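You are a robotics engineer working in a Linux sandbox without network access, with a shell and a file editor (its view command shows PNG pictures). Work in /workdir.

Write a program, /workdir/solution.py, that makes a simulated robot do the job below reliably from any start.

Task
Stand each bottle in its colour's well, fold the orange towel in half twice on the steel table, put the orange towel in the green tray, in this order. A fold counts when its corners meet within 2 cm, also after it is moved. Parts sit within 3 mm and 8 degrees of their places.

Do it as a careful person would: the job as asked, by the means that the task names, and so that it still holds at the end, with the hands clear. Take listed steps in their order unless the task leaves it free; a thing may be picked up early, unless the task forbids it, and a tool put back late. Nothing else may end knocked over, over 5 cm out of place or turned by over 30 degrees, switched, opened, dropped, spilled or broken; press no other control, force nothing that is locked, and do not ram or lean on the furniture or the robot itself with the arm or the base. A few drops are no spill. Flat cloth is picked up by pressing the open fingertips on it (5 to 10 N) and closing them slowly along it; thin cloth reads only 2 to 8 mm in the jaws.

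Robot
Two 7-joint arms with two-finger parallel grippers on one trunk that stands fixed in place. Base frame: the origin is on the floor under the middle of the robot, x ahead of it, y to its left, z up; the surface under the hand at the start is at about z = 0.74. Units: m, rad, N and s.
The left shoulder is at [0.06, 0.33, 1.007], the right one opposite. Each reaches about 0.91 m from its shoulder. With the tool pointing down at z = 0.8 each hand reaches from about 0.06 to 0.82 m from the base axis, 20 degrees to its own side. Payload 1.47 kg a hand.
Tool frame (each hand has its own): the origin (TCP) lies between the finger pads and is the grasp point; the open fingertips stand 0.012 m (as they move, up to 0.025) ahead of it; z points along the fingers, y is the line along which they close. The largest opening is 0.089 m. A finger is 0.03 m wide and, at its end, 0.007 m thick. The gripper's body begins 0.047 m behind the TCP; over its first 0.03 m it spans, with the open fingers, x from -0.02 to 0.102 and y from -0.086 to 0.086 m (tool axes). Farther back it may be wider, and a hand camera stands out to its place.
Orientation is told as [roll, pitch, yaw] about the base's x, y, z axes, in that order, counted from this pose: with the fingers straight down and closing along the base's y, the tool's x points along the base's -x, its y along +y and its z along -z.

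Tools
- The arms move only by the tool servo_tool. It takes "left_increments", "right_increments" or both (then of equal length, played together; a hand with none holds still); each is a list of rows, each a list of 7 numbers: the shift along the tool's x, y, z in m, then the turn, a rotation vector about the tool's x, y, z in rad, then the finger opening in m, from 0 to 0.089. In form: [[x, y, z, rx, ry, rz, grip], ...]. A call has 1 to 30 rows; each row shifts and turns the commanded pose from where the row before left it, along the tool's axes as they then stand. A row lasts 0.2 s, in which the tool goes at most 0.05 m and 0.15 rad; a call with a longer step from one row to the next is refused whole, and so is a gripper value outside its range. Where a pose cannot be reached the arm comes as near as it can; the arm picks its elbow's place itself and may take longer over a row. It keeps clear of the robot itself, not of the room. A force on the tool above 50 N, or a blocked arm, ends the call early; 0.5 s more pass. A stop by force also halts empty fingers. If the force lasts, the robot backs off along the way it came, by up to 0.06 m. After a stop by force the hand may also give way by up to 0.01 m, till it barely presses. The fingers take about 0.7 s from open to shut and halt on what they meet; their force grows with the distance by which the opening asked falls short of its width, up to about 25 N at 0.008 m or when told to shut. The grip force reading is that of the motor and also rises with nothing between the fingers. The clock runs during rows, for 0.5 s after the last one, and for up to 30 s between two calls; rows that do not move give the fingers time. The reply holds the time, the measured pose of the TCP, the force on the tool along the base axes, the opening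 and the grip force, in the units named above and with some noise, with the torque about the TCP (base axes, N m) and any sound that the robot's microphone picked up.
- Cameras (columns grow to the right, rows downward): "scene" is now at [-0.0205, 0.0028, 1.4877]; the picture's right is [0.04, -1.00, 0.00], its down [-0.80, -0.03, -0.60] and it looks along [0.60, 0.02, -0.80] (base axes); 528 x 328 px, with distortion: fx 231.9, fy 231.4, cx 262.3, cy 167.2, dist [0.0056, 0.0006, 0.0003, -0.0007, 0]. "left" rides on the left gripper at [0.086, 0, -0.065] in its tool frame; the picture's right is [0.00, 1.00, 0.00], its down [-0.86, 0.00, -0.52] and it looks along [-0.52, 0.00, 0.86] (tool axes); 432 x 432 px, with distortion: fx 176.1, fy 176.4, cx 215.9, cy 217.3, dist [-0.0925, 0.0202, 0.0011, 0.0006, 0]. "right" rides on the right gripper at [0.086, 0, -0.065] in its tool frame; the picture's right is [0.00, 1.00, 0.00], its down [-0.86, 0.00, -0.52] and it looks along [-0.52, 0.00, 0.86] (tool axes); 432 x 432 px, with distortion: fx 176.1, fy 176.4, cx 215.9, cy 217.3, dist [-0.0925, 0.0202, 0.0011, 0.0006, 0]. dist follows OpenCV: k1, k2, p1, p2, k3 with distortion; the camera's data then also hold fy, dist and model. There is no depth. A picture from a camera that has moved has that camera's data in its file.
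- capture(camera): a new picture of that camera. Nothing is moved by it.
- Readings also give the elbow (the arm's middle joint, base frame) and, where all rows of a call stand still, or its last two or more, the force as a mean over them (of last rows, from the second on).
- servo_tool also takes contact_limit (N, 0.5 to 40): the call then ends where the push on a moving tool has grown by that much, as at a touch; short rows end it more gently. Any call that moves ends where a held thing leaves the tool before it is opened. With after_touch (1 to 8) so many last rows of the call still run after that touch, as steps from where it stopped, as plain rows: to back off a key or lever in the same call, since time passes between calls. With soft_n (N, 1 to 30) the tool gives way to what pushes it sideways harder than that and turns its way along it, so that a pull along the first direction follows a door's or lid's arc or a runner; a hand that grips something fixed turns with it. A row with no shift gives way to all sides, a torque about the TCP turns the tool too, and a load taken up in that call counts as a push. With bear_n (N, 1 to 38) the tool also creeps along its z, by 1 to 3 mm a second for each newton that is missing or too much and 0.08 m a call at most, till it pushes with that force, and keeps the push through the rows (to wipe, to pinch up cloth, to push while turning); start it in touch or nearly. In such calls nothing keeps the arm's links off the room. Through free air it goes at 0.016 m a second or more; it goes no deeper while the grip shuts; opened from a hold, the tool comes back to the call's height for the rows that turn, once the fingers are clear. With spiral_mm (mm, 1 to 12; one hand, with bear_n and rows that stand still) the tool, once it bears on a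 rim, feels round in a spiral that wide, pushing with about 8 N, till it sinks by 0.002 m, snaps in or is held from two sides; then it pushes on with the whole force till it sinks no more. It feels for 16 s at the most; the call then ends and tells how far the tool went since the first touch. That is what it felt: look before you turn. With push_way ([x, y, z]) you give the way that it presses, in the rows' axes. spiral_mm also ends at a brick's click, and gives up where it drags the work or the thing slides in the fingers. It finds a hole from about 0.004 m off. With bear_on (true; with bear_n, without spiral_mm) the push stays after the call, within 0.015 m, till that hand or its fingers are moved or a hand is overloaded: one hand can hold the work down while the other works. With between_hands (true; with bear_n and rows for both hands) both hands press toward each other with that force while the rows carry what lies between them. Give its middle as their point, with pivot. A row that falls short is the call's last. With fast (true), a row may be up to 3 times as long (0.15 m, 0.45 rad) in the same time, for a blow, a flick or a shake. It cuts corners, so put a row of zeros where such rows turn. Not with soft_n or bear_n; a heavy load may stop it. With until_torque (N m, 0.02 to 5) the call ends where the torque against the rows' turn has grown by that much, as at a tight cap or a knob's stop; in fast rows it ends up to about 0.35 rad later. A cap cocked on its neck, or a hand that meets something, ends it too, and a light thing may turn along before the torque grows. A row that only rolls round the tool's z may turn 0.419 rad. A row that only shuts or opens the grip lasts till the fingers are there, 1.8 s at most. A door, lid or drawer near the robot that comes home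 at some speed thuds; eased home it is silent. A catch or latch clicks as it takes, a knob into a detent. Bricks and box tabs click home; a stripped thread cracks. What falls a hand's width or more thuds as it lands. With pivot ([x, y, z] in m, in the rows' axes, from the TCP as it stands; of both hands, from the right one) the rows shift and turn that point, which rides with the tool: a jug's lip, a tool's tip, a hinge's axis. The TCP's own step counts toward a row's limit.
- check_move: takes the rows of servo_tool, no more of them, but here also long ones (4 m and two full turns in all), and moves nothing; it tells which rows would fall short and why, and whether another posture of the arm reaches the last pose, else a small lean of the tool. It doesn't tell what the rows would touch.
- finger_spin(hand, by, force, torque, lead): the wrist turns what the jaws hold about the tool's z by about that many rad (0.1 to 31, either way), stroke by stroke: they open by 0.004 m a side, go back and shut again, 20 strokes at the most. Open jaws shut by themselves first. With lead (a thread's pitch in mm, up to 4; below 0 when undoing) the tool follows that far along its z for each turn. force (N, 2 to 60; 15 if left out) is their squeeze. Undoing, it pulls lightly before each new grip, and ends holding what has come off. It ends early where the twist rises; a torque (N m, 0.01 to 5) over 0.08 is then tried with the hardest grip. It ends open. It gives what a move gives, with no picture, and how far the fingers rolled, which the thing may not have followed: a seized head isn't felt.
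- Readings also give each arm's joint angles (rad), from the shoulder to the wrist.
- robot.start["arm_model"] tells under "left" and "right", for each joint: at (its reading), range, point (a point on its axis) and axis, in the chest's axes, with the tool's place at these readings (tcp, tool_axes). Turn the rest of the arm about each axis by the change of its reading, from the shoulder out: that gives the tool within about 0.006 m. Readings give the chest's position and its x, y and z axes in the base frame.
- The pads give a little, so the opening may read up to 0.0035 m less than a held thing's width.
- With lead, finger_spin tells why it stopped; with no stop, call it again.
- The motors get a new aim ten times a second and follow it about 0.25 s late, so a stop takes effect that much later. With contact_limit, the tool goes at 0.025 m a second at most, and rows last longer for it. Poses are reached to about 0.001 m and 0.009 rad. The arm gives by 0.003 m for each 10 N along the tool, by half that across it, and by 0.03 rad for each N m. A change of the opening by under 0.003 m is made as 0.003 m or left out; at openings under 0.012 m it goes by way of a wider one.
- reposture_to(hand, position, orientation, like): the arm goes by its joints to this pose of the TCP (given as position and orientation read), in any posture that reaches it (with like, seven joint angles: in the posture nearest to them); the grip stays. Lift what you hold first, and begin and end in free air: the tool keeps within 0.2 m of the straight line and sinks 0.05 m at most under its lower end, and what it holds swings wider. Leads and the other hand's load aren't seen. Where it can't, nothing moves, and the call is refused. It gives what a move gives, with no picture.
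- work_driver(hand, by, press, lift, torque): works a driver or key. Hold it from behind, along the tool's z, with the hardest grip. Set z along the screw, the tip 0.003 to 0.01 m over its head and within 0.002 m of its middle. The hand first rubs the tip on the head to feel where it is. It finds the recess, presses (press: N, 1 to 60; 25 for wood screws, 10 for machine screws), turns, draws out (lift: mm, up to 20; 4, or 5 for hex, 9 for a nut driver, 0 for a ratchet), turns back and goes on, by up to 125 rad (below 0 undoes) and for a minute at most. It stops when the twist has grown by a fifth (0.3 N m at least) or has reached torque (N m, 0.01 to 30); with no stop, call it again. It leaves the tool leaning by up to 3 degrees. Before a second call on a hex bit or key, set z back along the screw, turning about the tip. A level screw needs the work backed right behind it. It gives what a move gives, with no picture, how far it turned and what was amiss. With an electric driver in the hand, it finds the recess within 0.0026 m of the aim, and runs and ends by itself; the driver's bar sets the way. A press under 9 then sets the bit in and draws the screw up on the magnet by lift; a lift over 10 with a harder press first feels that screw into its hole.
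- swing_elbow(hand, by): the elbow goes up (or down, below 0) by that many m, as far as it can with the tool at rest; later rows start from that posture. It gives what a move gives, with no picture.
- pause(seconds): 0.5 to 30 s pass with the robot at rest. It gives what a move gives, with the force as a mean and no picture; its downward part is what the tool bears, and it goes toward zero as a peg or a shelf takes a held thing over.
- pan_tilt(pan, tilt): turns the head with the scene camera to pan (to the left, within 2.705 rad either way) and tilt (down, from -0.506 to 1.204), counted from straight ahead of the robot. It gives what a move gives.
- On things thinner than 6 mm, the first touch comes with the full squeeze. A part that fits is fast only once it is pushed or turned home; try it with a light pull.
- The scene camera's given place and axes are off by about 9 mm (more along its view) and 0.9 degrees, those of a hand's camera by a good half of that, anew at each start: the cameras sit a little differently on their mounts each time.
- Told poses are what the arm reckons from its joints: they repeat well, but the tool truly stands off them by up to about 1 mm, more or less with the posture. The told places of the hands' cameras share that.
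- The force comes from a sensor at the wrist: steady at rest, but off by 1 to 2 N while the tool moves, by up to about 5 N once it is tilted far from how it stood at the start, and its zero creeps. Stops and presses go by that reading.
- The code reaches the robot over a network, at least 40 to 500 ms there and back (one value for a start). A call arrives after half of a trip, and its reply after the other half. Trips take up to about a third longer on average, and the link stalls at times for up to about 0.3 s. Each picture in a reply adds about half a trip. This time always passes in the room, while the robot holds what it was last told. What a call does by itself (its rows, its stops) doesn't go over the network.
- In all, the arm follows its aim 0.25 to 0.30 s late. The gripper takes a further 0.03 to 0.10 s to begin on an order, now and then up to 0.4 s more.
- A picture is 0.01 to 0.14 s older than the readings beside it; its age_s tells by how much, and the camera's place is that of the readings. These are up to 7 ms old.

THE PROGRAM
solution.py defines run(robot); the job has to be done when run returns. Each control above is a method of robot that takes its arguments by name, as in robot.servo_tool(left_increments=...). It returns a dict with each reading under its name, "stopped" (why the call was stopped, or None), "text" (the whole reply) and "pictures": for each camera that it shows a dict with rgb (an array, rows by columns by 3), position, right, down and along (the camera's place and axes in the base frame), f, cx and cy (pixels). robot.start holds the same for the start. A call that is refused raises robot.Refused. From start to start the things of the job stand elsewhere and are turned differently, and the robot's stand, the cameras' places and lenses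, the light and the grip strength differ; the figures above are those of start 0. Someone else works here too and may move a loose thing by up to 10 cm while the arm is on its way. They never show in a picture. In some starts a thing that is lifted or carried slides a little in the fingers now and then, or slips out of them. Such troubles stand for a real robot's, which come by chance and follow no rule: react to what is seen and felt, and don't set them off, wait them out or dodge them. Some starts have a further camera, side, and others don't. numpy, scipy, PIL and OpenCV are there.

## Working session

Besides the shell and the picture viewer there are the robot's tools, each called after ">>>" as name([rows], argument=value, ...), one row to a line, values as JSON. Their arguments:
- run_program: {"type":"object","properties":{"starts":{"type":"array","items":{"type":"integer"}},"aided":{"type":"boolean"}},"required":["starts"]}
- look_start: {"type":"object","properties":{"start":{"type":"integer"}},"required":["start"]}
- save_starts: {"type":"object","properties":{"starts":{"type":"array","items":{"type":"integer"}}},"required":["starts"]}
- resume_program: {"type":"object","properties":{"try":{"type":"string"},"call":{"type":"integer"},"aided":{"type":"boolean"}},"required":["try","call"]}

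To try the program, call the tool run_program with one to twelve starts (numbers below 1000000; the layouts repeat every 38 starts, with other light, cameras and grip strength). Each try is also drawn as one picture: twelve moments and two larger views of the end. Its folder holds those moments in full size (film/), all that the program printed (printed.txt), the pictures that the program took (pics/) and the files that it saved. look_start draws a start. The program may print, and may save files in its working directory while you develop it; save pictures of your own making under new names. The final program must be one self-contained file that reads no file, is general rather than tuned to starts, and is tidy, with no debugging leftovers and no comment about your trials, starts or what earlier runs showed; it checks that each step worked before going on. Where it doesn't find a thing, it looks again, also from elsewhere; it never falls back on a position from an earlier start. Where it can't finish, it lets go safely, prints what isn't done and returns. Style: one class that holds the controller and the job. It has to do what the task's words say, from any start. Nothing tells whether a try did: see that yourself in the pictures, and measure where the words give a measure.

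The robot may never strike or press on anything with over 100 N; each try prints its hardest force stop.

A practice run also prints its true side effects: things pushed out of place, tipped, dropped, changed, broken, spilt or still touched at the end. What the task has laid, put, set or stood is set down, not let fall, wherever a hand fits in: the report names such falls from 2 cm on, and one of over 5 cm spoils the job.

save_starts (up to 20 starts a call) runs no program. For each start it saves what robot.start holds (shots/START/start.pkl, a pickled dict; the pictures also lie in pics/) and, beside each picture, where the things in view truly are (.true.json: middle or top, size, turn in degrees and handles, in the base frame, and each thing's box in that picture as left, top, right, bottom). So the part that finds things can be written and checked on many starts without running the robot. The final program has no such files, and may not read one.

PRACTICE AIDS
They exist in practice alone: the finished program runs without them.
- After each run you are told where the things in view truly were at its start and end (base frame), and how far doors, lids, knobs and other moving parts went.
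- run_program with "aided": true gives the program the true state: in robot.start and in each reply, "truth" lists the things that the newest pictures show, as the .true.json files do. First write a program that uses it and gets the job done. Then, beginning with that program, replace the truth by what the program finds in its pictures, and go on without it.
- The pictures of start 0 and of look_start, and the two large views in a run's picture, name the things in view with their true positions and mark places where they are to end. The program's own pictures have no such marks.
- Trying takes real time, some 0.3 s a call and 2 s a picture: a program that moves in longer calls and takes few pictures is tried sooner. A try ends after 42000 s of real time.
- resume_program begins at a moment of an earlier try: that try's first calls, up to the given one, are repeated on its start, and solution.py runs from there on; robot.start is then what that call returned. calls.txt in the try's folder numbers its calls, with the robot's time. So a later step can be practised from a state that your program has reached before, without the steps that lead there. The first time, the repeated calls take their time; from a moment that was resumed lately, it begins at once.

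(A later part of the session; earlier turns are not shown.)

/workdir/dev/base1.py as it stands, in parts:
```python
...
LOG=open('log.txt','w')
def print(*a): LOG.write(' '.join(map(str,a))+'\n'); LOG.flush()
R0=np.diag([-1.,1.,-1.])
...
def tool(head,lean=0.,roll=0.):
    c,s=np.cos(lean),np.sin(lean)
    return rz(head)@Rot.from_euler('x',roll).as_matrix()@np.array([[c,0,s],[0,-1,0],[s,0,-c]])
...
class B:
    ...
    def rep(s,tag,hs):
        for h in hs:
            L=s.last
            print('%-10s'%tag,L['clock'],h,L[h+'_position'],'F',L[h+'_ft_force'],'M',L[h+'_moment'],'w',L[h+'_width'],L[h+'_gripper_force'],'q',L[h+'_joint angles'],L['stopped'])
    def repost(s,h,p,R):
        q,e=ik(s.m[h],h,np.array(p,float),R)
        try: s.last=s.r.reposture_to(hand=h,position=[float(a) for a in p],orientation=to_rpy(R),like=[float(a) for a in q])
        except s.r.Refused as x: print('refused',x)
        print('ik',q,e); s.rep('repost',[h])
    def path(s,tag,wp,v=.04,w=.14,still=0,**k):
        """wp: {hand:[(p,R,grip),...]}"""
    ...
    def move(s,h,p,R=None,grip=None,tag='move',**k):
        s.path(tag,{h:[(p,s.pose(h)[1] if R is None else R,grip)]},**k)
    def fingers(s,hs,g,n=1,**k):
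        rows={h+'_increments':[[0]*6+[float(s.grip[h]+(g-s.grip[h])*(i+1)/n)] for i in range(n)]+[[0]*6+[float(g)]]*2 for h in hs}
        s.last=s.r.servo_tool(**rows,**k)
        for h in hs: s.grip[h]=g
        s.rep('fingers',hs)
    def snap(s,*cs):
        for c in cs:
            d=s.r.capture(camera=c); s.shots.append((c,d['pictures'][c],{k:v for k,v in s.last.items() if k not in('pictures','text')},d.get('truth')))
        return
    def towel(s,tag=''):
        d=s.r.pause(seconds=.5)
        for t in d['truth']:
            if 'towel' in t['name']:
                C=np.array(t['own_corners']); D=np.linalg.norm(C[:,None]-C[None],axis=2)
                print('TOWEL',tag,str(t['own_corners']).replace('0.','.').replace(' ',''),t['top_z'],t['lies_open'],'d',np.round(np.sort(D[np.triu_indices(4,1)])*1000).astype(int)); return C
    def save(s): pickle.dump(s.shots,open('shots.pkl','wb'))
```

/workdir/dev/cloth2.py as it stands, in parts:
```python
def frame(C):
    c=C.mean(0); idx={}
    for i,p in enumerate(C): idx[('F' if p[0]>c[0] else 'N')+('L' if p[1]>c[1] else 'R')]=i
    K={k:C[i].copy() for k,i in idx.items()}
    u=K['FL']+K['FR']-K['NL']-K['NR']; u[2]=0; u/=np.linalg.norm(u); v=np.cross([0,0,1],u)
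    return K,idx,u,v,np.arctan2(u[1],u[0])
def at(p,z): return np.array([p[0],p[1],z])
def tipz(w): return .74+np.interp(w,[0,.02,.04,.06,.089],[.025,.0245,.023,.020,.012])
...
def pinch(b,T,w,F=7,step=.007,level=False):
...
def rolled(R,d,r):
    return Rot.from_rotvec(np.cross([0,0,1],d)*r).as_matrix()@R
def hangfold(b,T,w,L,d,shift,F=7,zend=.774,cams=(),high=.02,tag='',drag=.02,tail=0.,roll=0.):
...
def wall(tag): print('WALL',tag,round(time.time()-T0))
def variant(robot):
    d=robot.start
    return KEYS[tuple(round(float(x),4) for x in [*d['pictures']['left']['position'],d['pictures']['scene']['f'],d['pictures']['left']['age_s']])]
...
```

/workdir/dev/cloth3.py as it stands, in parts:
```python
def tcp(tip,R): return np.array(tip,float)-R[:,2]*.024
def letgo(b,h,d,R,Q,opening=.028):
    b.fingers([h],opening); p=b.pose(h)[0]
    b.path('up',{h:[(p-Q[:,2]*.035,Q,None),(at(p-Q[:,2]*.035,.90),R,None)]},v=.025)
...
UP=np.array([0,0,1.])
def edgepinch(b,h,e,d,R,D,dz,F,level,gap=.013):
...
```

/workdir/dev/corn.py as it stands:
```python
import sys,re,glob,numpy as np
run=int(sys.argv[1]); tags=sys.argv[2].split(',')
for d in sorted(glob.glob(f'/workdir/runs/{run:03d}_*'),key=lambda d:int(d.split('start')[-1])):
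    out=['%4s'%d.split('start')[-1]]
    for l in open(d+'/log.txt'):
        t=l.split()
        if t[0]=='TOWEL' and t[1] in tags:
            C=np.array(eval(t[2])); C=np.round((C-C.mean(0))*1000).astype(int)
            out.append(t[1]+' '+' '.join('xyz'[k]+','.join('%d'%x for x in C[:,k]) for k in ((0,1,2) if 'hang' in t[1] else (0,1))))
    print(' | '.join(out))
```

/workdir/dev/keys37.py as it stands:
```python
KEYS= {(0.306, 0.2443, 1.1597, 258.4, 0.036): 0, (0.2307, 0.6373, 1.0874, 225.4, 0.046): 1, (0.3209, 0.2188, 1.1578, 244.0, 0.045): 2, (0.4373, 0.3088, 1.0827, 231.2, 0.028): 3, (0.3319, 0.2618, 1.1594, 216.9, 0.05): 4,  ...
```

>>> run_program(starts=[37,75,113,151,189,227,265,303,341,379,417,455], aided=true)

```text
start 37: the program ran to its end; ended at 178 s after 78 calls; force stops 0; side effects: none; picture: runs/016_start37/film.png
truly, at the start (base frame, m): red care bottle middle [0.381, 0.258, 0.784], turned -137.0 degrees; yellow care bottle middle [0.709, 0.294, 0.779], turned 113.0 degrees; blue care bottle middle [0.362, 0.386, 0.774], turned -8.0 degrees; green care bottle middle [0.568, 0.355, 0.787], turned -85.0 degrees; white care bottle middle [0.505, 0.244, 0.777], turned -11.0 degrees; purple care bottle middle [0.431, 0.384, 0.782], turned -92.0 degrees; pink care bottle middle [0.626, 0.334, 0.772], turned -13.0 degrees; orange towel middle [0.505, -0.056, 0.741], its own corners [[0.354, -0.269, 0.741], [0.634, -0.275, 0.741], [0.649, 0.147, 0.741], [0.369, 0.154, 0.741]], 100% lying open; steel table top [0.69, -0.05, 0.74], turned -90.0 degrees; tray top [0.587, -0.469, 0.744], turned -102.0 degrees; green tray middle [0.587, -0.469, 0.755], turned -102.0 degrees; leaflet middle [0.822, -0.056, 0.873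], turned -90.0 degrees
truly, at the end (base frame, m): red care bottle middle [0.381, 0.258, 0.784], turned -137.0 degrees; yellow care bottle middle [0.709, 0.294, 0.779], turned 113.0 degrees; blue care bottle middle [0.362, 0.386, 0.774], turned -8.0 degrees; green care bottle middle [0.568, 0.355, 0.787], turned -85.0 degrees; white care bottle middle [0.505, 0.244, 0.777], turned -11.0 degrees; purple care bottle middle [0.431, 0.384, 0.782], turned -92.0 degrees; pink care bottle middle [0.626, 0.334, 0.772], turned -13.0 degrees; orange towel middle [0.589, -0.477, 0.748], its own corners [[0.707, -0.435, 0.745], [0.706, -0.435, 0.748], [0.695, -0.433, 0.752], [0.686, -0.429, 0.756]], 27% lying open; steel table top [0.69, -0.05, 0.74], turned -90.0 degrees; tray top [0.587, -0.469, 0.744], turned -102.0 degrees; green tray middle [0.587, -0.469, 0.755], turned -102.0 degrees

start 75: the program ran to its end; ended at 128 s after 57 calls; force stops 0; side effects: none; picture: runs/016_start75/film.png
truly, at the start (base frame, m): red care bottle middle [0.381, 0.258, 0.784], turned -137.0 degrees; yellow care bottle middle [0.709, 0.294, 0.779], turned 113.0 degrees; blue care bottle middle [0.362, 0.386, 0.774], turned -8.0 degrees; green care bottle middle [0.568, 0.355, 0.787], turned -85.0 degrees; white care bottle middle [0.505, 0.244, 0.777], turned -11.0 degrees; purple care bottle middle [0.431, 0.384, 0.782], turned -92.0 degrees; pink care bottle middle [0.626, 0.334, 0.772], turned -13.0 degrees; orange towel middle [0.505, -0.056, 0.741], its own corners [[0.354, -0.269, 0.741], [0.634, -0.275, 0.741], [0.649, 0.147, 0.741], [0.369, 0.154, 0.741]], 100% lying open; steel table top [0.69, -0.05, 0.74], turned -90.0 degrees; tray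 top [0.587, -0.469, 0.744], turned -102.0 degrees
truly, at the end (base frame, m): red care bottle middle [0.381, 0.258, 0.784], turned -137.0 degrees; blue care bottle middle [0.362, 0.386, 0.774], turned -8.0 degrees; green care bottle middle [0.568, 0.355, 0.787], turned -85.0 degrees; white care bottle middle [0.505, 0.244, 0.777], turned -11.0 degrees; purple care bottle middle [0.431, 0.384, 0.782], turned -92.0 degrees; pink care bottle middle [0.626, 0.334, 0.772], turned -13.0 degrees; orange towel middle [0.418, 0.054, 0.753], its own corners [[0.46, -0.03, 0.758], [0.478, 0.145, 0.745], [0.479, 0.161, 0.743], [0.479, 0.172, 0.741]], 25% lying open; steel table top [0.69, -0.05, 0.74], turned -90.0 degrees

start 113: the program ran to its end; ended at 103 s after 46 calls; force stops 0; side effects: none; picture: runs/016_start113/film.png
truly, at the start (base frame, m): red care bottle middle [0.381, 0.258, 0.784], turned -137.0 degrees; yellow care bottle middle [0.709, 0.294, 0.779], turned 113.0 degrees; blue care bottle middle [0.362, 0.386, 0.774], turned -8.0 degrees; green care bottle middle [0.568, 0.355, 0.787], turned -85.0 degrees; white care bottle middle [0.505, 0.244, 0.777], turned -11.0 degrees; purple care bottle middle [0.431, 0.384, 0.782], turned -92.0 degrees; pink care bottle middle [0.626, 0.334, 0.772], turned -13.0 degrees; orange towel middle [0.505, -0.056, 0.741], its own corners [[0.354, -0.269, 0.741], [0.634, -0.275, 0.741], [0.649, 0.147, 0.741], [0.369, 0.154, 0.741]], 100% lying open; steel table top [0.69, -0.05, 0.74], turned -90.0 degrees; tray top [0.587, -0.469, 0.744], turned -102.0 degrees; leaflet middle [0.822, -0.056, 0.873], turned -90.0 degrees
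truly, at the end (base frame, m): red care bottle middle [0.381, 0.258, 0.784], turned -137.0 degrees; yellow care bottle middle [0.709, 0.294, 0.779], turned 113.0 degrees; blue care bottle middle [0.362, 0.386, 0.774], turned -8.0 degrees; green care bottle middle [0.568, 0.355, 0.787], turned -85.0 degrees; white care bottle middle [0.505, 0.244, 0.777], turned -11.0 degrees; purple care bottle middle [0.431, 0.384, 0.782], turned -92.0 degrees; pink care bottle middle [0.626, 0.334, 0.772], turned -13.0 degrees; orange towel middle [0.425, -0.007, 0.751], its own corners [[0.466, -0.031, 0.749], [0.436, -0.068, 0.757], [0.445, 0.16, 0.744], [0.449, 0.156, 0.741]], 33% lying open; steel table top [0.69, -0.05, 0.74], turned -90.0 degrees; tray top [0.587, -0.469, 0.744], turned -102.0 degrees; green tray middle [0.587, -0.469, 0.755], turned -102.0 degrees; leaflet middle [0.822, -0.056, 0.873], turned -90.0 degrees

start 151: the program ran to its end; ended at 119 s after 57 calls; force stops 0; side effects: none; picture: runs/016_start151/film.png
truly, at the start (base frame, m): red care bottle middle [0.381, 0.258, 0.784], turned -137.0 degrees; yellow care bottle middle [0.709, 0.294, 0.779], turned 113.0 degrees; blue care bottle middle [0.362, 0.386, 0.774], turned -8.0 degrees; green care bottle middle [0.568, 0.355, 0.787], turned -85.0 degrees; white care bottle middle [0.505, 0.244, 0.777], turned -11.0 degrees; purple care bottle middle [0.431, 0.384, 0.782], turned -92.0 degrees; pink care bottle middle [0.626, 0.334, 0.772], turned -13.0 degrees; orange towel middle [0.505, -0.056, 0.741], its own corners [[0.354, -0.269, 0.741], [0.634, -0.275, 0.741], [0.649, 0.147, 0.741], [0.369, 0.154, 0.741]], 100% lying open; steel table top [0.69, -0.05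, 0.74], turned -90.0 degrees; tray top [0.587, -0.469, 0.744], turned -102.0 degrees; leaflet middle [0.822, -0.056, 0.873], turned -90.0 degrees
truly, at the end (base frame, m): red care bottle middle [0.381, 0.258, 0.784], turned -137.0 degrees; yellow care bottle middle [0.709, 0.294, 0.779], turned 113.0 degrees; blue care bottle middle [0.362, 0.386, 0.774], turned -8.0 degrees; green care bottle middle [0.568, 0.355, 0.787], turned -85.0 degrees; white care bottle middle [0.505, 0.244, 0.777], turned -11.0 degrees; purple care bottle middle [0.431, 0.384, 0.782], turned -92.0 degrees; pink care bottle middle [0.626, 0.334, 0.772], turned -13.0 degrees; orange towel middle [0.424, 0.012, 0.755], its own corners [[0.472, -0.099, 0.741], [0.481, -0.088, 0.742], [0.467, 0.008, 0.761], [0.529, 0.051, 0.741]], 25% lying open; steel table top [0.69, -0.05, 0.74], turned -90.0 degrees; tray top [0.587, -0.469, 0.744], turned -102.0 degrees; leaflet middle [0.822, -0.056, 0.873], turned -90.0 degrees

start 189: the program ran to its end; ended at 168 s after 76 calls; force stops 0; side effects: none; picture: runs/016_start189/film.png
truly, at the start (base frame, m): red care bottle middle [0.381, 0.258, 0.784], turned -137.0 degrees; yellow care bottle middle [0.709, 0.294, 0.779], turned 113.0 degrees; blue care bottle middle [0.362, 0.386, 0.774], turned -8.0 degrees; green care bottle middle [0.568, 0.355, 0.787], turned -85.0 degrees; white care bottle middle [0.505, 0.244, 0.777], turned -11.0 degrees; purple care bottle middle [0.431, 0.384, 0.782], turned -92.0 degrees; pink care bottle middle [0.626, 0.334, 0.772], turned -13.0 degrees; orange towel middle [0.505, -0.056, 0.741], its own corners [[0.354, -0.269, 0.741], [0.634, -0.275, 0.741], [0.649, 0.147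, 0.741], [0.369, 0.154, 0.741]], 100% lying open; steel table top [0.69, -0.05, 0.74], turned -90.0 degrees; tray top [0.587, -0.469, 0.744], turned -102.0 degrees
truly, at the end (base frame, m): red care bottle middle [0.381, 0.258, 0.784], turned -137.0 degrees; yellow care bottle middle [0.709, 0.294, 0.779], turned 113.0 degrees; blue care bottle middle [0.362, 0.386, 0.774], turned -8.0 degrees; green care bottle middle [0.568, 0.355, 0.787], turned -85.0 degrees; white care bottle middle [0.505, 0.244, 0.777], turned -11.0 degrees; purple care bottle middle [0.431, 0.384, 0.782], turned -92.0 degrees; pink care bottle middle [0.626, 0.334, 0.772], turned -13.0 degrees; orange towel middle [0.582, -0.472, 0.749], its own corners [[0.701, -0.435, 0.746], [0.693, -0.426, 0.746], [0.69, -0.432, 0.749], [0.676, -0.427, 0.761]], 27% lying open; steel table top [0.69, -0.05, 0.74], turned -90.0 degrees; tray top [0.587, -0.469, 0.744], turned -102.0 degrees; green tray middle [0.587, -0.469, 0.755], turned -102.0 degrees

start 227: the program ran to its end; ended at 131 s after 58 calls; force stops 0; side effects: none; picture: runs/016_start227/film.png
truly, at the start (base frame, m): red care bottle middle [0.381, 0.258, 0.784], turned -137.0 degrees; yellow care bottle middle [0.709, 0.294, 0.779], turned 113.0 degrees; blue care bottle middle [0.362, 0.386, 0.774], turned -8.0 degrees; green care bottle middle [0.568, 0.355, 0.787], turned -85.0 degrees; white care bottle middle [0.505, 0.244, 0.777], turned -11.0 degrees; purple care bottle middle [0.431, 0.384, 0.782], turned -92.0 degrees; pink care bottle middle [0.626, 0.334, 0.772], turned -13.0 degrees; orange towel middle [0.505, -0.056, 0.741], its own corners [[0.354, -0.269, 0.741], [0.634, -0.275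, 0.741], [0.649, 0.147, 0.741], [0.369, 0.154, 0.741]], 100% lying open; steel table top [0.69, -0.05, 0.74], turned -90.0 degrees; tray top [0.587, -0.469, 0.744], turned -102.0 degrees
truly, at the end (base frame, m): red care bottle middle [0.381, 0.258, 0.784], turned -137.0 degrees; blue care bottle middle [0.362, 0.386, 0.774], turned -8.0 degrees; green care bottle middle [0.568, 0.355, 0.787], turned -85.0 degrees; white care bottle middle [0.505, 0.244, 0.777], turned -11.0 degrees; purple care bottle middle [0.431, 0.384, 0.782], turned -92.0 degrees; orange towel middle [0.417, 0.123, 0.748], its own corners [[0.503, 0.027, 0.741], [0.478, 0.023, 0.741], [0.475, 0.177, 0.753], [0.471, 0.183, 0.753]], 26% lying open; steel table top [0.69, -0.05, 0.74], turned -90.0 degrees; tray top [0.587, -0.469, 0.744], turned -102.0 degrees

start 265: the program ran to its end; ended at 94 s after 44 calls; force stops 0; side effects: none; picture: runs/016_start265/film.png
truly, at the start (base frame, m): red care bottle middle [0.381, 0.258, 0.784], turned -137.0 degrees; yellow care bottle middle [0.709, 0.294, 0.779], turned 113.0 degrees; blue care bottle middle [0.362, 0.386, 0.774], turned -8.0 degrees; green care bottle middle [0.568, 0.355, 0.787], turned -85.0 degrees; white care bottle middle [0.505, 0.244, 0.777], turned -11.0 degrees; purple care bottle middle [0.431, 0.384, 0.782], turned -92.0 degrees; pink care bottle middle [0.626, 0.334, 0.772], turned -13.0 degrees; orange towel middle [0.505, -0.056, 0.741], its own corners [[0.354, -0.269, 0.741], [0.634, -0.275, 0.741], [0.649, 0.147, 0.741], [0.369, 0.154, 0.741]], 100% lying open; steel table top [0.69, -0.05, 0.74], turned -90.0 degrees; tray top [0.587, -0.469, 0.744], turned -102.0 degrees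; leaflet middle [0.822, -0.056, 0.873], turned -90.0 degrees
truly, at the end (base frame, m): red care bottle middle [0.381, 0.258, 0.784], turned -137.0 degrees; yellow care bottle middle [0.709, 0.294, 0.779], turned 113.0 degrees; blue care bottle middle [0.362, 0.386, 0.774], turned -8.0 degrees; green care bottle middle [0.568, 0.355, 0.787], turned -85.0 degrees; white care bottle middle [0.505, 0.244, 0.777], turned -11.0 degrees; purple care bottle middle [0.431, 0.384, 0.782], turned -92.0 degrees; pink care bottle middle [0.626, 0.334, 0.772], turned -13.0 degrees; orange towel middle [0.431, -0.02, 0.752], its own corners [[0.438, -0.167, 0.741], [0.458, -0.148, 0.752], [0.464, -0.128, 0.758], [0.449, 0.053, 0.742]], 27% lying open; steel table top [0.69, -0.05, 0.74], turned -90.0 degrees; tray top [0.587, -0.469, 0.744], turned -102.0 degrees; leaflet middle [0.822, -0.056, 0.873], turned -90.0 degrees; green tray middle [0.587, -0.469, 0.755], turned -102.0 degrees

start 303: the program ran to its end; ended at 176 s after 80 calls; force stops 0; side effects: none; picture: runs/016_start303/film.png
truly, at the start (base frame, m): red care bottle middle [0.381, 0.258, 0.784], turned -137.0 degrees; yellow care bottle middle [0.709, 0.294, 0.779], turned 113.0 degrees; blue care bottle middle [0.362, 0.386, 0.774], turned -8.0 degrees; green care bottle middle [0.568, 0.355, 0.787], turned -85.0 degrees; white care bottle middle [0.505, 0.244, 0.777], turned -11.0 degrees; purple care bottle middle [0.431, 0.384, 0.782], turned -92.0 degrees; pink care bottle middle [0.626, 0.334, 0.772], turned -13.0 degrees; orange towel middle [0.505, -0.056, 0.741], its own corners [[0.354, -0.269, 0.741], [0.634, -0.275, 0.741], [0.649, 0.147, 0.741], [0.369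, 0.154, 0.741]], 100% lying open; steel table top [0.69, -0.05, 0.74], turned -90.0 degrees; tray top [0.587, -0.469, 0.744], turned -102.0 degrees; leaflet middle [0.822, -0.056, 0.873], turned -90.0 degrees
truly, at the end (base frame, m): red care bottle middle [0.381, 0.258, 0.784], turned -137.0 degrees; yellow care bottle middle [0.709, 0.294, 0.779], turned 113.0 degrees; blue care bottle middle [0.362, 0.386, 0.774], turned -8.0 degrees; green care bottle middle [0.568, 0.355, 0.787], turned -85.0 degrees; white care bottle middle [0.505, 0.244, 0.777], turned -11.0 degrees; purple care bottle middle [0.431, 0.384, 0.782], turned -92.0 degrees; pink care bottle middle [0.626, 0.334, 0.772], turned -13.0 degrees; orange towel middle [0.589, -0.479, 0.748], its own corners [[0.711, -0.44, 0.745], [0.709, -0.438, 0.748], [0.691, -0.431, 0.751], [0.683, -0.426, 0.752]], 27% lying open; steel table top [0.69, -0.05, 0.74], turned -90.0 degrees; tray top [0.587, -0.469, 0.744], turned -102.0 degrees; green tray middle [0.587, -0.469, 0.755], turned -102.0 degrees

start 341: the program ran to its end; ended at 112 s after 43 calls; force stops 0; side effects: none; picture: runs/016_start341/film.png
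truly, at the start (base frame, m): red care bottle middle [0.381, 0.258, 0.784], turned -137.0 degrees; yellow care bottle middle [0.709, 0.294, 0.779], turned 113.0 degrees; blue care bottle middle [0.362, 0.386, 0.774], turned -8.0 degrees; green care bottle middle [0.568, 0.355, 0.787], turned -85.0 degrees; white care bottle middle [0.505, 0.244, 0.777], turned -11.0 degrees; purple care bottle middle [0.431, 0.384, 0.782], turned -92.0 degrees; pink care bottle middle [0.626, 0.334, 0.772], turned -13.0 degrees; orange towel middle [0.505, -0.056, 0.741], its own corners [[0.354, -0.269, 0.741], [0.634, -0.275, 0.741], [0.649, 0.147, 0.741], [0.369, 0.154, 0.741]], 100% lying open; steel table top [0.69, -0.05, 0.74], turned -90.0 degrees; tray top [0.587, -0.469, 0.744], turned -102.0 degrees
truly, at the end (base frame, m): red care bottle middle [0.381, 0.258, 0.784], turned -137.0 degrees; yellow care bottle middle [0.709, 0.294, 0.779], turned 113.0 degrees; blue care bottle middle [0.362, 0.386, 0.774], turned -8.0 degrees; green care bottle middle [0.568, 0.355, 0.787], turned -85.0 degrees; white care bottle middle [0.505, 0.244, 0.777], turned -11.0 degrees; purple care bottle middle [0.431, 0.384, 0.782], turned -92.0 degrees; pink care bottle middle [0.626, 0.334, 0.772], turned -13.0 degrees; orange towel middle [0.42, -0.011, 0.749], its own corners [[0.51, -0.041, 0.753], [0.426, -0.032, 0.764], [0.482, 0.137, 0.743], [0.482, 0.132, 0.741]], 35% lying open; steel table top [0.69, -0.05, 0.74], turned -90.0 degrees; tray top [0.587, -0.469, 0.744], turned -102.0 degrees; green tray middle [0.587, -0.469, 0.755], turned -102.0 degrees; leaflet middle [0.822, -0.056, 0.873], turned -90.0 degrees

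start 379: the program ran to its end; ended at 117 s after 59 calls; force stops 0; side effects: none; picture: runs/016_start379/film.png
truly, at the start (base frame, m): red care bottle middle [0.381, 0.258, 0.784], turned -137.0 degrees; yellow care bottle middle [0.709, 0.294, 0.779], turned 113.0 degrees; blue care bottle middle [0.362, 0.386, 0.774], turned -8.0 degrees; green care bottle middle [0.568, 0.355, 0.787], turned -85.0 degrees; white care bottle middle [0.505, 0.244, 0.777], turned -11.0 degrees; purple care bottle middle [0.431, 0.384, 0.782], turned -92.0 degrees; pink care bottle middle [0.626, 0.334, 0.772], turned -13.0 degrees; orange towel middle [0.505, -0.056, 0.741], its own corners [[0.354, -0.269, 0.741], [0.634, -0.275, 0.741], [0.649, 0.147, 0.741], [0.369, 0.154, 0.741]], 100% lying open; steel table top [0.69, -0.05, 0.74], turned -90.0 degrees; tray top [0.587, -0.469, 0.744], turned -102.0 degrees; green tray middle [0.587, -0.469, 0.755], turned -102.0 degrees
truly, at the end (base frame, m): red care bottle middle [0.381, 0.258, 0.784], turned -137.0 degrees; blue care bottle middle [0.362, 0.386, 0.774], turned -8.0 degrees; green care bottle middle [0.568, 0.355, 0.787], turned -85.0 degrees; white care bottle middle [0.505, 0.244, 0.777], turned -11.0 degrees; purple care bottle middle [0.431, 0.384, 0.782], turned -92.0 degrees; pink care bottle middle [0.626, 0.334, 0.772], turned -13.0 degrees; orange towel middle [0.435, 0.012, 0.749], its own corners [[0.572, -0.05, 0.741], [0.475, 0.128, 0.746], [0.475, 0.126, 0.743], [0.478, 0.14, 0.741]], 34% lying open; steel table top [0.69, -0.05, 0.74], turned -90.0 degrees; tray top [0.587, -0.469, 0.744], turned -102.0 degrees; leaflet middle [0.822, -0.056, 0.873], turned -90.0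 degrees

start 417: the program ran to its end; ended at 112 s after 45 calls; force stops 0; side effects: none; picture: runs/016_start417/film.png
truly, at the start (base frame, m): red care bottle middle [0.381, 0.258, 0.784], turned -137.0 degrees; yellow care bottle middle [0.709, 0.294, 0.779], turned 113.0 degrees; blue care bottle middle [0.362, 0.386, 0.774], turned -8.0 degrees; green care bottle middle [0.568, 0.355, 0.787], turned -85.0 degrees; white care bottle middle [0.505, 0.244, 0.777], turned -11.0 degrees; purple care bottle middle [0.431, 0.384, 0.782], turned -92.0 degrees; pink care bottle middle [0.626, 0.334, 0.772], turned -13.0 degrees; orange towel middle [0.505, -0.056, 0.741], its own corners [[0.354, -0.269, 0.741], [0.634, -0.275, 0.741], [0.649, 0.147, 0.741], [0.369, 0.154, 0.741]], 100% lying open; steel table top [0.69, -0.05, 0.74], turned -90.0 degrees; tray top [0.587, -0.469, 0.744], turned -102.0 degrees
truly, at the end (base frame, m): red care bottle middle [0.381, 0.258, 0.784], turned -137.0 degrees; yellow care bottle middle [0.709, 0.294, 0.779], turned 113.0 degrees; blue care bottle middle [0.362, 0.386, 0.774], turned -8.0 degrees; green care bottle middle [0.568, 0.355, 0.787], turned -85.0 degrees; white care bottle middle [0.505, 0.244, 0.777], turned -11.0 degrees; purple care bottle middle [0.431, 0.384, 0.782], turned -92.0 degrees; pink care bottle middle [0.626, 0.334, 0.772], turned -13.0 degrees; orange towel middle [0.414, 0.017, 0.75], its own corners [[0.455, -0.127, 0.744], [0.47, -0.104, 0.742], [0.471, -0.084, 0.745], [0.371, 0.108, 0.745]], 28% lying open; steel table top [0.69, -0.05, 0.74], turned -90.0 degrees; tray top [0.587, -0.469, 0.744], turned -102.0 degrees; leaflet middle [0.822, -0.056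, 0.873], turned -90.0 degrees; green tray middle [0.587, -0.469, 0.755], turned -102.0 degrees

start 455: the program ran to its end; ended at 116 s after 57 calls; force stops 0; side effects: fc towel is still touched; picture: runs/016_start455/film.png
truly, at the start (base frame, m): red care bottle middle [0.381, 0.258, 0.784], turned -137.0 degrees; yellow care bottle middle [0.709, 0.294, 0.779], turned 113.0 degrees; blue care bottle middle [0.362, 0.386, 0.774], turned -8.0 degrees; green care bottle middle [0.568, 0.355, 0.787], turned -85.0 degrees; white care bottle middle [0.505, 0.244, 0.777], turned -11.0 degrees; purple care bottle middle [0.431, 0.384, 0.782], turned -92.0 degrees; pink care bottle middle [0.626, 0.334, 0.772], turned -13.0 degrees; orange towel middle [0.505, -0.056, 0.741], its own corners [[0.354, -0.268, 0.741], [0.634, -0.274, 0.741], [0.649, 0.148, 0.741], [0.369, 0.154, 0.741]], 100% lying open; steel table top [0.69, -0.05, 0.74], turned -90.0 degrees; tray top [0.587, -0.469, 0.744], turned -102.0 degrees; leaflet middle [0.822, -0.056, 0.873], turned -90.0 degrees
truly, at the end (base frame, m): red care bottle middle [0.381, 0.258, 0.784], turned -137.0 degrees; yellow care bottle middle [0.709, 0.294, 0.779], turned 113.0 degrees; blue care bottle middle [0.362, 0.386, 0.774], turned -8.0 degrees; green care bottle middle [0.568, 0.355, 0.787], turned -85.0 degrees; white care bottle middle [0.505, 0.244, 0.777], turned -11.0 degrees; purple care bottle middle [0.431, 0.384, 0.782], turned -92.0 degrees; pink care bottle middle [0.626, 0.334, 0.772], turned -13.0 degrees; orange towel middle [0.397, 0.091, 0.758], its own corners [[0.468, 0.03, 0.772], [0.401, -0.032, 0.742], [0.467, -0.006, 0.741], [0.459, 0.192, 0.767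]], 26% lying open; tray top [0.587, -0.469, 0.744], turned -102.0 degrees
```

```bash
cd /workdir; python3 dev/corn.py 16 free2,free4,free5,free3; for s in 37 75 113 151 189 227 265 303 341 379 417 455; do echo "== $s"; grep -E "variant|share|^shut" runs/016_start$s/log.txt | sed -E 's/ F \[.*M \[[^]]*\]//; s/ q \[.*\]//' | cut -c1-90 | tr '\n' ';' | cut -c1-1300; echo; done
```

```text
  37 | free2 x-3,3,2,-1 y-2,2,3,-3 | free4 x-5,1,1,2 y-12,-9,6,16 | free5 x-4,1,2,2 y1,4,-2,-2 | free3 x9,8,-3,-12 y-2,-2,0,4
  75 | free2 x-7,0,3,3 y-2,1,4,-2 | free4 x-7,2,2,4 y-23,-11,8,25 | free5 x-14,4,5,5 y-142,33,49,60
 113 | free2 x-12,16,-2,-2 y-145,31,60,55 | free4 x17,-13,-4,0 y-85,-122,106,102
 151 | free2 x-5,2,1,1 y-2,1,3,-3 | free4 x-4,3,-1,3 y-18,-8,4,21 | free5 x-15,-6,-20,42 y-67,-56,40,83
 189 | free2 x-6,3,2,2 y-2,1,3,-3 | free4 x-14,6,3,4 y-27,0,7,20 | free5 x-6,2,2,2 y-8,-3,6,5 | free3 x11,3,0,-14 y-5,4,-2,3
 227 | free2 x17,-20,1,1 y-139,-17,80,75 | free4 x10,-22,8,4 y6,-25,8,10 | free5 x21,-4,-7,-11 y-76,-79,74,80
 265 | free2 x-6,1,3,3 y-2,2,3,-2 | free4 x-14,6,12,-3 y-70,-50,-30,150
 303 | free2 x-4,3,1,1 y-3,1,4,-1 | free4 x-6,4,1,2 y-15,-3,4,13 | free5 x-3,1,1,2 y0,1,1,-1 | free3 x13,11,-7,-15 y-6,-4,3,8
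 341 | free2 x-22,5,8,9 y-137,41,50,45 | free4 x35,-49,7,7 y-90,-81,88,83
 379 | free2 x-5,2,1,1 y-2,1,3,-3 | free4 x-8,5,1,3 y-36,-5,12,30 | free5 x72,-25,-25,-22 y-136,42,40,54
 417 | free2 x-7,3,3,2 y-2,1,3,-3 | free4 x13,28,29,-71 y-75,-52,-32,160
 455 | free2 x-13,12,1,1 y-150,32,62,56 | free4 x-2,-3,11,-7 y31,-34,-13,17 | free5 x19,-48,18,10 y-16,-78,-52,146
== 37
variant 0 0 0.046 0.007 10 3 0.058;shut       23.3 left [0.5096, 0.1295, 0.7666] w 0.0044 3.5 None;shut       23.3 right [0.4958, -0.2527, 0.7663] w 0.0032 2.9 None;shut       57.9 left [0.4071, -0.2538, 0.767] w 0.0068 15.1 None;share 1.08 f 7.5 dz 7.0 z -1.3;share 0.23 f 9.9 dz 5.5 z -0.9;shut       91.2 right [0.4203, 0.1066, 0.767] w 0.012 27.5 None;share 0.96 f 9.6 dz 7.0 z -0.2;share 0.88 f 10.8 dz 5.6 z -0.3;share 0.59 f 8.9 dz 4.2 z 0.2;share 0.24 f 10.8 dz 3.4 z 0.5;shut       124.0 right [0.4113, -0.1072, 0.7663] w 0.01 26.2 None;share 0.73 f 8.0 dz 7.0 z -1.7;share 0.16 f 10.8 dz 5.9 z -1.5;shut       152.8 right [0.418, 0.1067, 0.7667] w 0.012 26.5 None;

== 75
variant 1 1 0.046 0.007 6 0 0.058;shut       30.5 left [0.5101, 0.1309, 0.7664] w 0.0027 8.1 None;shut       30.5 right [0.4969, -0.2523, 0.7663] w 0.0027 5.6 None;share 0.11 f 9.7 dz 3.5 z 0.1;shut       60.2 left [0.4117, -0.2398, 0.7662] w 0.0076 11.3 None;share 0.99 f 5.1 dz 7.0 z -0.2;shut       86.1 right [0.4201, 0.1312, 0.7691] w 0.0067 20.7 None;share 1.16 f 5.1 dz 7.0 z 1.1;shut       112.9 right [0.4171, -0.0578, 0.7686] w 0.0076 11.9 None;

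== 113
variant 2 2 0.036 0.007 10 3 0.058;shut       23.0 left [0.5104, 0.128, 0.7663] w 0.0032 3.8 None;shut       23.0 right [0.4956, -0.2529, 0.7667] w 0.0032 4.2 None;share -0.09 f 10.0 dz 3.5 z 0.2;shut       50.2 left [0.4073, -0.249, 0.7669] w 0.0024 9.5 None;share 1.31 f 4.1 dz 7.0 z 0.8;share -0.59 f 7.9 dz 5.5 z -0.6;share -0.62 f 8.5 dz 6.4 z -1.2;share -0.35 f 8.7 dz 7.3 z -2.0;shut       84.5 right [0.4052, 0.1043, 0.769] w 0.0035 25.2 None;

== 151
variant 3 0 0.046 0.009 10 0 0.058;shut       21.8 left [0.512, 0.1301, 0.7664] w 0.0033 2.4 None;shut       21.8 right [0.4961, -0.2524, 0.7664] w 0.0033 4.5 None;shut       51.0 left [0.4076, -0.2576, 0.7675] w 0.0076 18.0 None;share 0.85 f 7.5 dz 9.0 z -1.0;shut       82.0 right [0.4269, 0.1054, 0.767] w 0.0079 9.9 None;share 1.18 f 10.3 dz 9.0 z 0.4;shut       105.1 right [0.4184, -0.0798, 0.7654] w 0.0007 22.7 None;

== 189
variant 4 1 0.056 0.007 10 3 0.058;shut       26.7 left [0.5094, 0.1299, 0.7666] w 0.0028 5.3 None;shut       26.7 right [0.4979, -0.2525, 0.7659] w 0.0028 11.3 None;share 0.42 f 8.9 dz 3.5 z -0.1;share -0.14 f 9.8 dz 2.9 z 0.3;shut       59.2 left [0.4104, -0.2402, 0.7662] w 0.008 12.5 None;share 0.83 f 7.6 dz 7.0 z -1.9;share 0.17 f 9.6 dz 5.7 z -1.6;shut       93.6 right [0.4183, 0.1213, 0.7661] w 0.0084 15.0 None;share 0.30 f 4.9 dz 7.0 z -1.7;shut       118.1 right [0.4155, -0.068, 0.7687] w 0.0064 17.9 None;share 0.84 f 6.9 dz 7.0 z -1.4;share 0.17 f 9.1 dz 5.7 z -1.1;shut       144.0 right [0.4222, 0.1229, 0.7662] w 0.0076 21.7 None;

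== 227
variant 5 2 0.046 0.005 10 0 0.058;shut       27.9 left [0.5101, 0.1308, 0.7662] w 0.0026 8.8 None;shut       27.9 right [0.4961, -0.2513, 0.766] w 0.0026 6.4 None;share 0.31 f 8.6 dz 3.5 z 0.0;share -0.13 f 10.0 dz 3.0 z 0.3;shut       57.0 left [0.4099, -0.2464, 0.7667] w 0.0033 4.0 None;share -0.13 f 4.1 dz 5.0 z 0.6;shut       87.7 right [0.4112, 0.0715, 0.7691] w 0.0079 26.8 None;share -1.14 f -0.7 dz 5.0 z 2.9;shut       114.7 right [0.4037, -0.032, 0.7707] w 0.0053 11.9 None;

== 265
variant 6 0 0.046 0.007 10 3 0.04;shut       26.4 left [0.5116, 0.1308, 0.7662] w 0.0028 6.2 None;shut       26.4 right [0.4949, -0.2515, 0.7665] w 0.0025 28.0 None;shut       51.6 left [0.4091, -0.2518, 0.767] w 0.0068 15.6 None;share 0.74 f 8.5 dz 7.0 z -1.1;share 0.24 f 9.5 dz 5.9 z -0.7;shut       79.4 right [0.4395, 0.107, 0.767] w 0.0112 26.8 None;

== 303
variant 7 1 0.046 0.007 6 3 0.058;shut       22.1 left [0.511, 0.1289, 0.766] w 0.0025 27.5 None;shut       22.1 right [0.4973, -0.2502, 0.7663] w 0.0031 2.7 None;share -0.06 f 9.5 dz 3.5 z -0.5;shut       54.6 left [0.4073, -0.2418, 0.766] w 0.0081 10.0 None;share 1.03 f 4.8 dz 7.0 z -0.2;share 0.68 f 5.2 dz 5.5 z -0.2;share 0.10 f 5.6 dz 4.5 z 0.3;shut       91.7 right [0.4215, 0.1188, 0.7665] w 0.0084 10.3 None;share 1.19 f 5.5 dz 7.0 z 0.8;share 1.18 f 7.2 dz 5.5 z 0.5;share 0.84 f 6.2 dz 4.0 z 1.0;share -0.08 f 7.0 dz 2.7 z 1.1;shut       122.7 right [0.4158, -0.0883, 0.7676] w 0.0084 25.3 None;share 0.99 f 4.9 dz 7.0 z -0.2;share 0.48 f 5.6 dz 5.5 z -0.1;share 0.29 f 5.7 dz 4.8 z 0.2;shut       151.4 right [0.4242, 0.1213, 0.7667] w 0.0084 26.9 None;

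== 341
variant 8 2 0.036 0.007 6 0 0.04;shut       28.2 left [0.512, 0.1315, 0.7659] w 0.0029 7.6 None;shut       28.2 right [0.4942, -0.2533, 0.7664] w 0.0029 7.5 None;share -0.08 f 9.9 dz 3.5 z -0.4;shut       60.0 left [0.4049, -0.2497, 0.7658] w 0.0048 4.6 None;share 0.75 f 1.6 dz 7.0 z 4.0;shut       94.1 right [0.4339, 0.0924, 0.77] w 0.004 8.7 None;

== 379
variant 9 0 0.028 0.007 10 3 0.058;shut       22.0 left [0.5101, 0.1301, 0.7661] w 0.0028 4.9 None;shut       22.0 right [0.4955, -0.2507, 0.7676] w 0.0028 6.0 None;shut       47.5 left [0.4085, -0.2517, 0.7663] w 0.0069 16.3 None;share 1.00 f 8.4 dz 7.0 z 0.8;share -0.11 f 10.5 dz 5.5 z 1.1;shut       74.4 right [0.4207, 0.1247, 0.7708] w 0.008 23.3 None;share 0.85 f 3.7 dz 7.0 z 1.2;share 0.10 f 7.6 dz 5.7 z 0.7;shut       99.6 right [0.4141, -0.1177, 0.7698] w 0.0036 27.8 None;

== 417
variant 10 1 0.046 0.007 14 3 0.058;shut       22.6 left [0.5113, 0.1297, 0.7662] w 0.0026 27.8 None;shut       22.6 right [0.4956, -0.252, 0.7662] w 0.0026 27.5 None;share 0.66 f 8.7 dz 3.5 z -0.4;share 0.11 f 9.9 dz 2.5 z 0.2;shut       58.8 left [0.41, -0.2384, 0.7657] w 0.008 10.1 None;share 0.31 f 11.7 dz 7.0 z -2.2;share 0.07 f 13.2 dz 6.5 z -2.1;shut       93.4 right [0.4227, 0.1331, 0.768] w 0.0099 24.0 None;

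== 455
variant 11 2 0.046 0.007 10 0 0.04;shut       20.3 left [0.5124, 0.1299, 0.7663] w 0.0032 3.5 None;shut       20.3 right [0.4959, -0.2505, 0.7664] w 0.0032 3.5 None;share 0.04 f 8.6 dz 3.5 z 0.2;shut       45.8 left [0.4077, -0.2478, 0.7668] w 0.0096 20.7 None;share 0.62 f 4.4 dz 7.0 z 0.8;shut       76.5 right [0.4308, 0.0958, 0.7693] w 0.0076 7.3 None;share -2.69 f -1.5 dz 7.0 z 1.9;shut       101.0 right [0.4143, 0.0003, 0.7699] w 0.006 14.3 None;
```

```bash
cd /workdir; cat dev/corn.py; cat > dev/cloth4.py <<'EOF'
def epose(I,d,R,w,r,ah=None):
    """inner fingertip's pad edge at I"""
    Q=rolled(R,d,r); n=d*np.cos(r)-UP*np.sin(r)
    return I+n*w/2-Q[:,2]*(tipz(w)-.74 if ah is None else ah),Q
def row(A,Bq,g): return [*map(float,A[1].T@(Bq[0]-A[0])),*map(float,Rot.from_matrix(A[1].T@Bq[1]).as_rotvec()),float(g)]
def edgepinch2(b,h,e,d,R,D,F,goal,rmax,gap=.013,dz=.0055):
    I=at(e-d*D,.74); w=D+gap
    def pose(w,dz,up=0.,ah=None): return epose(I+UP*(dz+up),d,R,w,np.arcsin(min(rmax,dz/(w+.007))),ah)
    b.path('above',{h:[(*pose(w,dz,u),w) for u in (.06,.02,.01,.003)]},still=2)
    M0,F0=np.array(b.last[h+'_moment']),np.array(b.last[h+'_ft_force'])
    def share():
        f=np.array(b.last[h+'_ft_force'])-F0; m=np.array(b.last[h+'_moment'])-M0-np.cross(b.pose(h)[1][:,2]*.02,f)
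        s=-(m@np.cross(UP,d))/(w/2+.0035)/max(f[2],1); print('share %.2f f %.1f dz %.1f z %.1f'%(s,f[2],dz*1000,(b.pose(h)[0][2]-pose(w,dz)[0][2])*1000)); return s
    b.fingers([h],w,n=2,bear_n=F,bear_on=True); s=share()-goal
    for it in range(4):
        if abs(s)<.25: break
        z=dz-.0015*np.clip(s,-1,1)
        b.last=b.r.servo_tool(**{h+'_increments':[row(pose(w,dz),pose(w,z,(dz-z)/2),w)]+[[0]*6+[w]]*3},bear_n=F,bear_on=True); dz=z; s=share()-goal
    ws=np.linspace(w,.014,int((w-.014)/.0035)+1); P=[pose(g,dz,ah=(tipz(g)+tipz(w))/2-.74) for g in ws]
    rows=[row(A,Bq,g) for A,Bq,g in zip(P,P[1:],ws[1:])]+[[0]*7]
    b.last=b.r.servo_tool(**{h+'_increments':rows},bear_n=F); b.grip[h]=0; b.rep('shut',[h])
def release(b,h,I,d,R,kind):
    """I: floor point where the inner finger ends"""
    r,z=[(0,.011),(0,.011),(-.35,.014),(-.35,.014),(.3,.03),(0,.011)][kind]
    P=lambda I,w,r: epose(I,d,R,w,r)
    J=I+UP*z
    b.path('down',{h:[(*P(J,.008,r),None)]},v=.015)
    if kind==5: J=J-d*.015; b.path('back',{h:[(*P(J,.008,r),None)]},v=.01)
    if kind==2:
        b.fingers([h],.035); p,Q=b.pose(h)
        b.path('up',{h:[(p-Q[:,2]*.045,Q,None),(at(p-Q[:,2]*.045,.88),R,None)]},v=.02); return
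    W=.035 if kind==3 else .06
    b.path('open',{h:[(*P(J,w,r),w) for w in np.linspace(.016,W,7)]},still=2)
    if kind==1:
        b.fingers([h],W,bear_n=4)
        Q=b.pose(h)[1]; b.last=b.r.servo_tool(**{h+'_increments':[[*map(float,Q.T@(-d*.005)),0,0,0,W]]*5},bear_n=4); b.rep('drag',[h])
    if kind==3: b.path('turn',{h:[(*P(J+d*.01+UP*.005,W,0),W)]},v=.01,w=.07)
    if kind==4: b.path('back',{h:[(*P(J-d*.015-UP*.015,W,0),W)]},v=.01,w=.07)
    p,Q=b.pose(h); b.path('up',{h:[(p+UP*.04,Q,None),(at(p,.88),R,None)]},v=.02)
def lay2(b,h,I,d,L,R,kind):
    S=I-d*(L+.005)
    b.move(h,tcp(S-d*.015+UP*(L+.045),R),R,v=.03,w=.12,still=2); b.towel('hang')
    b.path('lay',{h:[(tcp(S-d*.015+UP*(L+.005),R),R,None),(tcp(S+d*.04+UP*(L-.02),R),R,None),(tcp(I-d*.02+UP*.045,R),R,None)]},v=.02)
    release(b,h,I,d,R,kind)
EOF
cat > dev/exp.py <<'EOF'
def run(robot):
    b=B(robot); var=variant(robot); rng=np.random.default_rng(var+190); J=lambda: np.r_[rng.uniform(-.002,.002,2),0]
    roll=.45; kind=var%6
    C=b.towel(); c=C.mean(0); K,idx,u,v,a=frame(C)
    tray=[t for t in robot.start['truth'] if t['name']=='tray'][0]
    b.repost('right',[.45,-.3,1.0],tool(0)); b.repost('left',[.45,.25,1.0],tool(0))
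    T={'left':((K['NL']+K['FL'])/2-v*.02+J(),tool(a-np.pi/2)),'right':((K['NR']+K['FR'])/2+v*.02+J(),tool(a+np.pi/2))}
    C=hangfold(b,T,.047,.14,-u,-u*.12,tag='1'); wall('fold1')
    Rc,Lc=C[:2].mean(0),C[2:].mean(0); v=(Lc-Rc)*[1,1,0]; v/=np.linalg.norm(v); u=np.cross(v,[0,0,1]); a=np.arctan2(u[1],u[0]); R=tool(a)
    q=.058; p=Rc-u*q+J(); h='left'
    b.move('right',[.42,-.45,.98],tool(0)); b.move(h,at(p,.88),R)
    if var%2==0: pinch(b,{h:(p+v*.022,R)},.05,10); A=.043
    else: edgepinch(b,h,p,-v,R,.047,.003,10,3,gap=.009); A=.043
    C=b.towel('pinched2')
    e=C[2:].mean(0)-u*q; mid=e-v*.21
    b.path('flip',{h:[(tcp(at(mid-v*.03,.74+.19-A),R),R,None),(tcp(at(mid+v*.03,.74+.19-A),R),R,None)]},v=.02); C=b.towel('top2')
    E=C[2:].mean(0)-u*q-v*A; Q=rolled(R,v,roll)
    b.move(h,tcp(at(E,.756+.012*roll),Q),Q,v=.02)
    letgo(b,h,v,R,Q); b.snap(h); C=b.towel('free2'); wall('fold2')
    b.move(h,[.42,.42,.98],tool(0)); h='right'; d=v
    for n in (4,5,6,3):
        D=[.047,.058][var//6]; F=rng.choice([6,8,10]); goal=rng.choice([0,-.4]); rmax=rng.choice([.2,.35]); q4=rng.choice([.058,.07]); L=.20-D
        p=C.mean(0)-u*q4+J(); p=p+d*((C@d).max()-(C@d).mean())*.5; b.move(h,at(p-d*.02,.88),R)
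        edgepinch2(b,h,p,d,R,D,float(F),goal,rmax); b.towel('pinched%d'%n); I=at(p-d*D,.74)
        b.move(h,tcp(I-d*.03+UP*.08,R),R,v=.02); b.snap(h); C=b.towel('peek%d'%n); ok=C[:,2].min()>.765
        print('CYCLE',n,'kind',kind,'D',D,'F',F,'goal',goal,'rmax',rmax,'q',q4,'w',b.last[h+'_width'],'ok',ok,C[:,2])
        if not ok:
            release(b,h,I,d,R,kind); b.snap(h); C=b.towel('free%d'%n)
            if np.ptp(C@v)>.05: break
            continue
        b.move(h,tcp(at(p-d*.16,.74+L+(.07 if n==3 else .045)),R),R,v=.025)
        if n==3:
            ty=np.radians(tray['yaw']+90); tu=np.array([np.cos(ty),np.sin(ty),0]); tu*=-np.sign(tu[0]); tc=np.array(tray['top'])
            R2=tool(np.arctan2(tu[1],tu[0])-np.pi/2); I=tc+tu*(.095-D)
            b.move(h,tcp(at(I-tu*(L+.02),.74+L+.07),R2),R2,v=.03,w=.12)
            lay2(b,h,I,tu,L,R2,kind)
            b.move(h,at(tc+tu*.05,.90),tool(0,.54),.089); b.snap(h); b.towel('free3'); break
        lay2(b,h,I,d,L,R,kind); b.snap(h); C=b.towel('free%d'%n)
        if np.ptp(C@v)>.06: break
    wall('end'); b.save()
EOF
cat dev/base1.py dev/cloth2.py dev/cloth3.py dev/cloth4.py dev/keys37.py dev/exp.py > solution.py; python3 - <<'EOF'
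import os; os.chdir('/tmp')
exec(open('/workdir/solution.py').read().replace("def print(*a)","def _p(*a)"))
d=np.array([0,1.,0]); R=tool(0)
for r in (0,.3,-.35):
    p,Q=epose(np.array([.4,0,.75]),d,R,.008,r); print(r,p,Q[:,2])
tu=np.array([-1.,0,0]); R2=tool(np.arctan2(tu[1],tu[0])-np.pi/2); print(R2, R2.T@tu, R.T@d)
EOF
```

```text
import sys,re,glob,numpy as np
run=int(sys.argv[1]); tags=sys.argv[2].split(',')
for d in sorted(glob.glob(f'/workdir/runs/{run:03d}_*'),key=lambda d:int(d.split('start')[-1])):
    out=['%4s'%d.split('start')[-1]]
    for l in open(d+'/log.txt'):
        t=l.split()
        if t[0]=='TOWEL' and t[1] in tags:
            C=np.array(eval(t[2])); C=np.round((C-C.mean(0))*1000).astype(int)
            out.append(t[1]+' '+' '.join('xyz'[k]+','.join('%d'%x for x in C[:,k]) for k in ((0,1,2) if 'hang' in t[1] else (0,1))))
    print(' | '.join(out))
0 [0.4    0.004  0.7748] [ 0.  0. -1.]
0.3 [0.4    0.0112 0.7725] [ 0.     -0.2955 -0.9553]
-0.35 [ 0.4    -0.0047  0.7747] [ 0.      0.3429 -0.9394]
[[ 0.  1.  0.]
 [ 1. -0.  0.]
 [ 0.  0. -1.]] [-0. -1.  0.] [ 0. -1.  0.]
```

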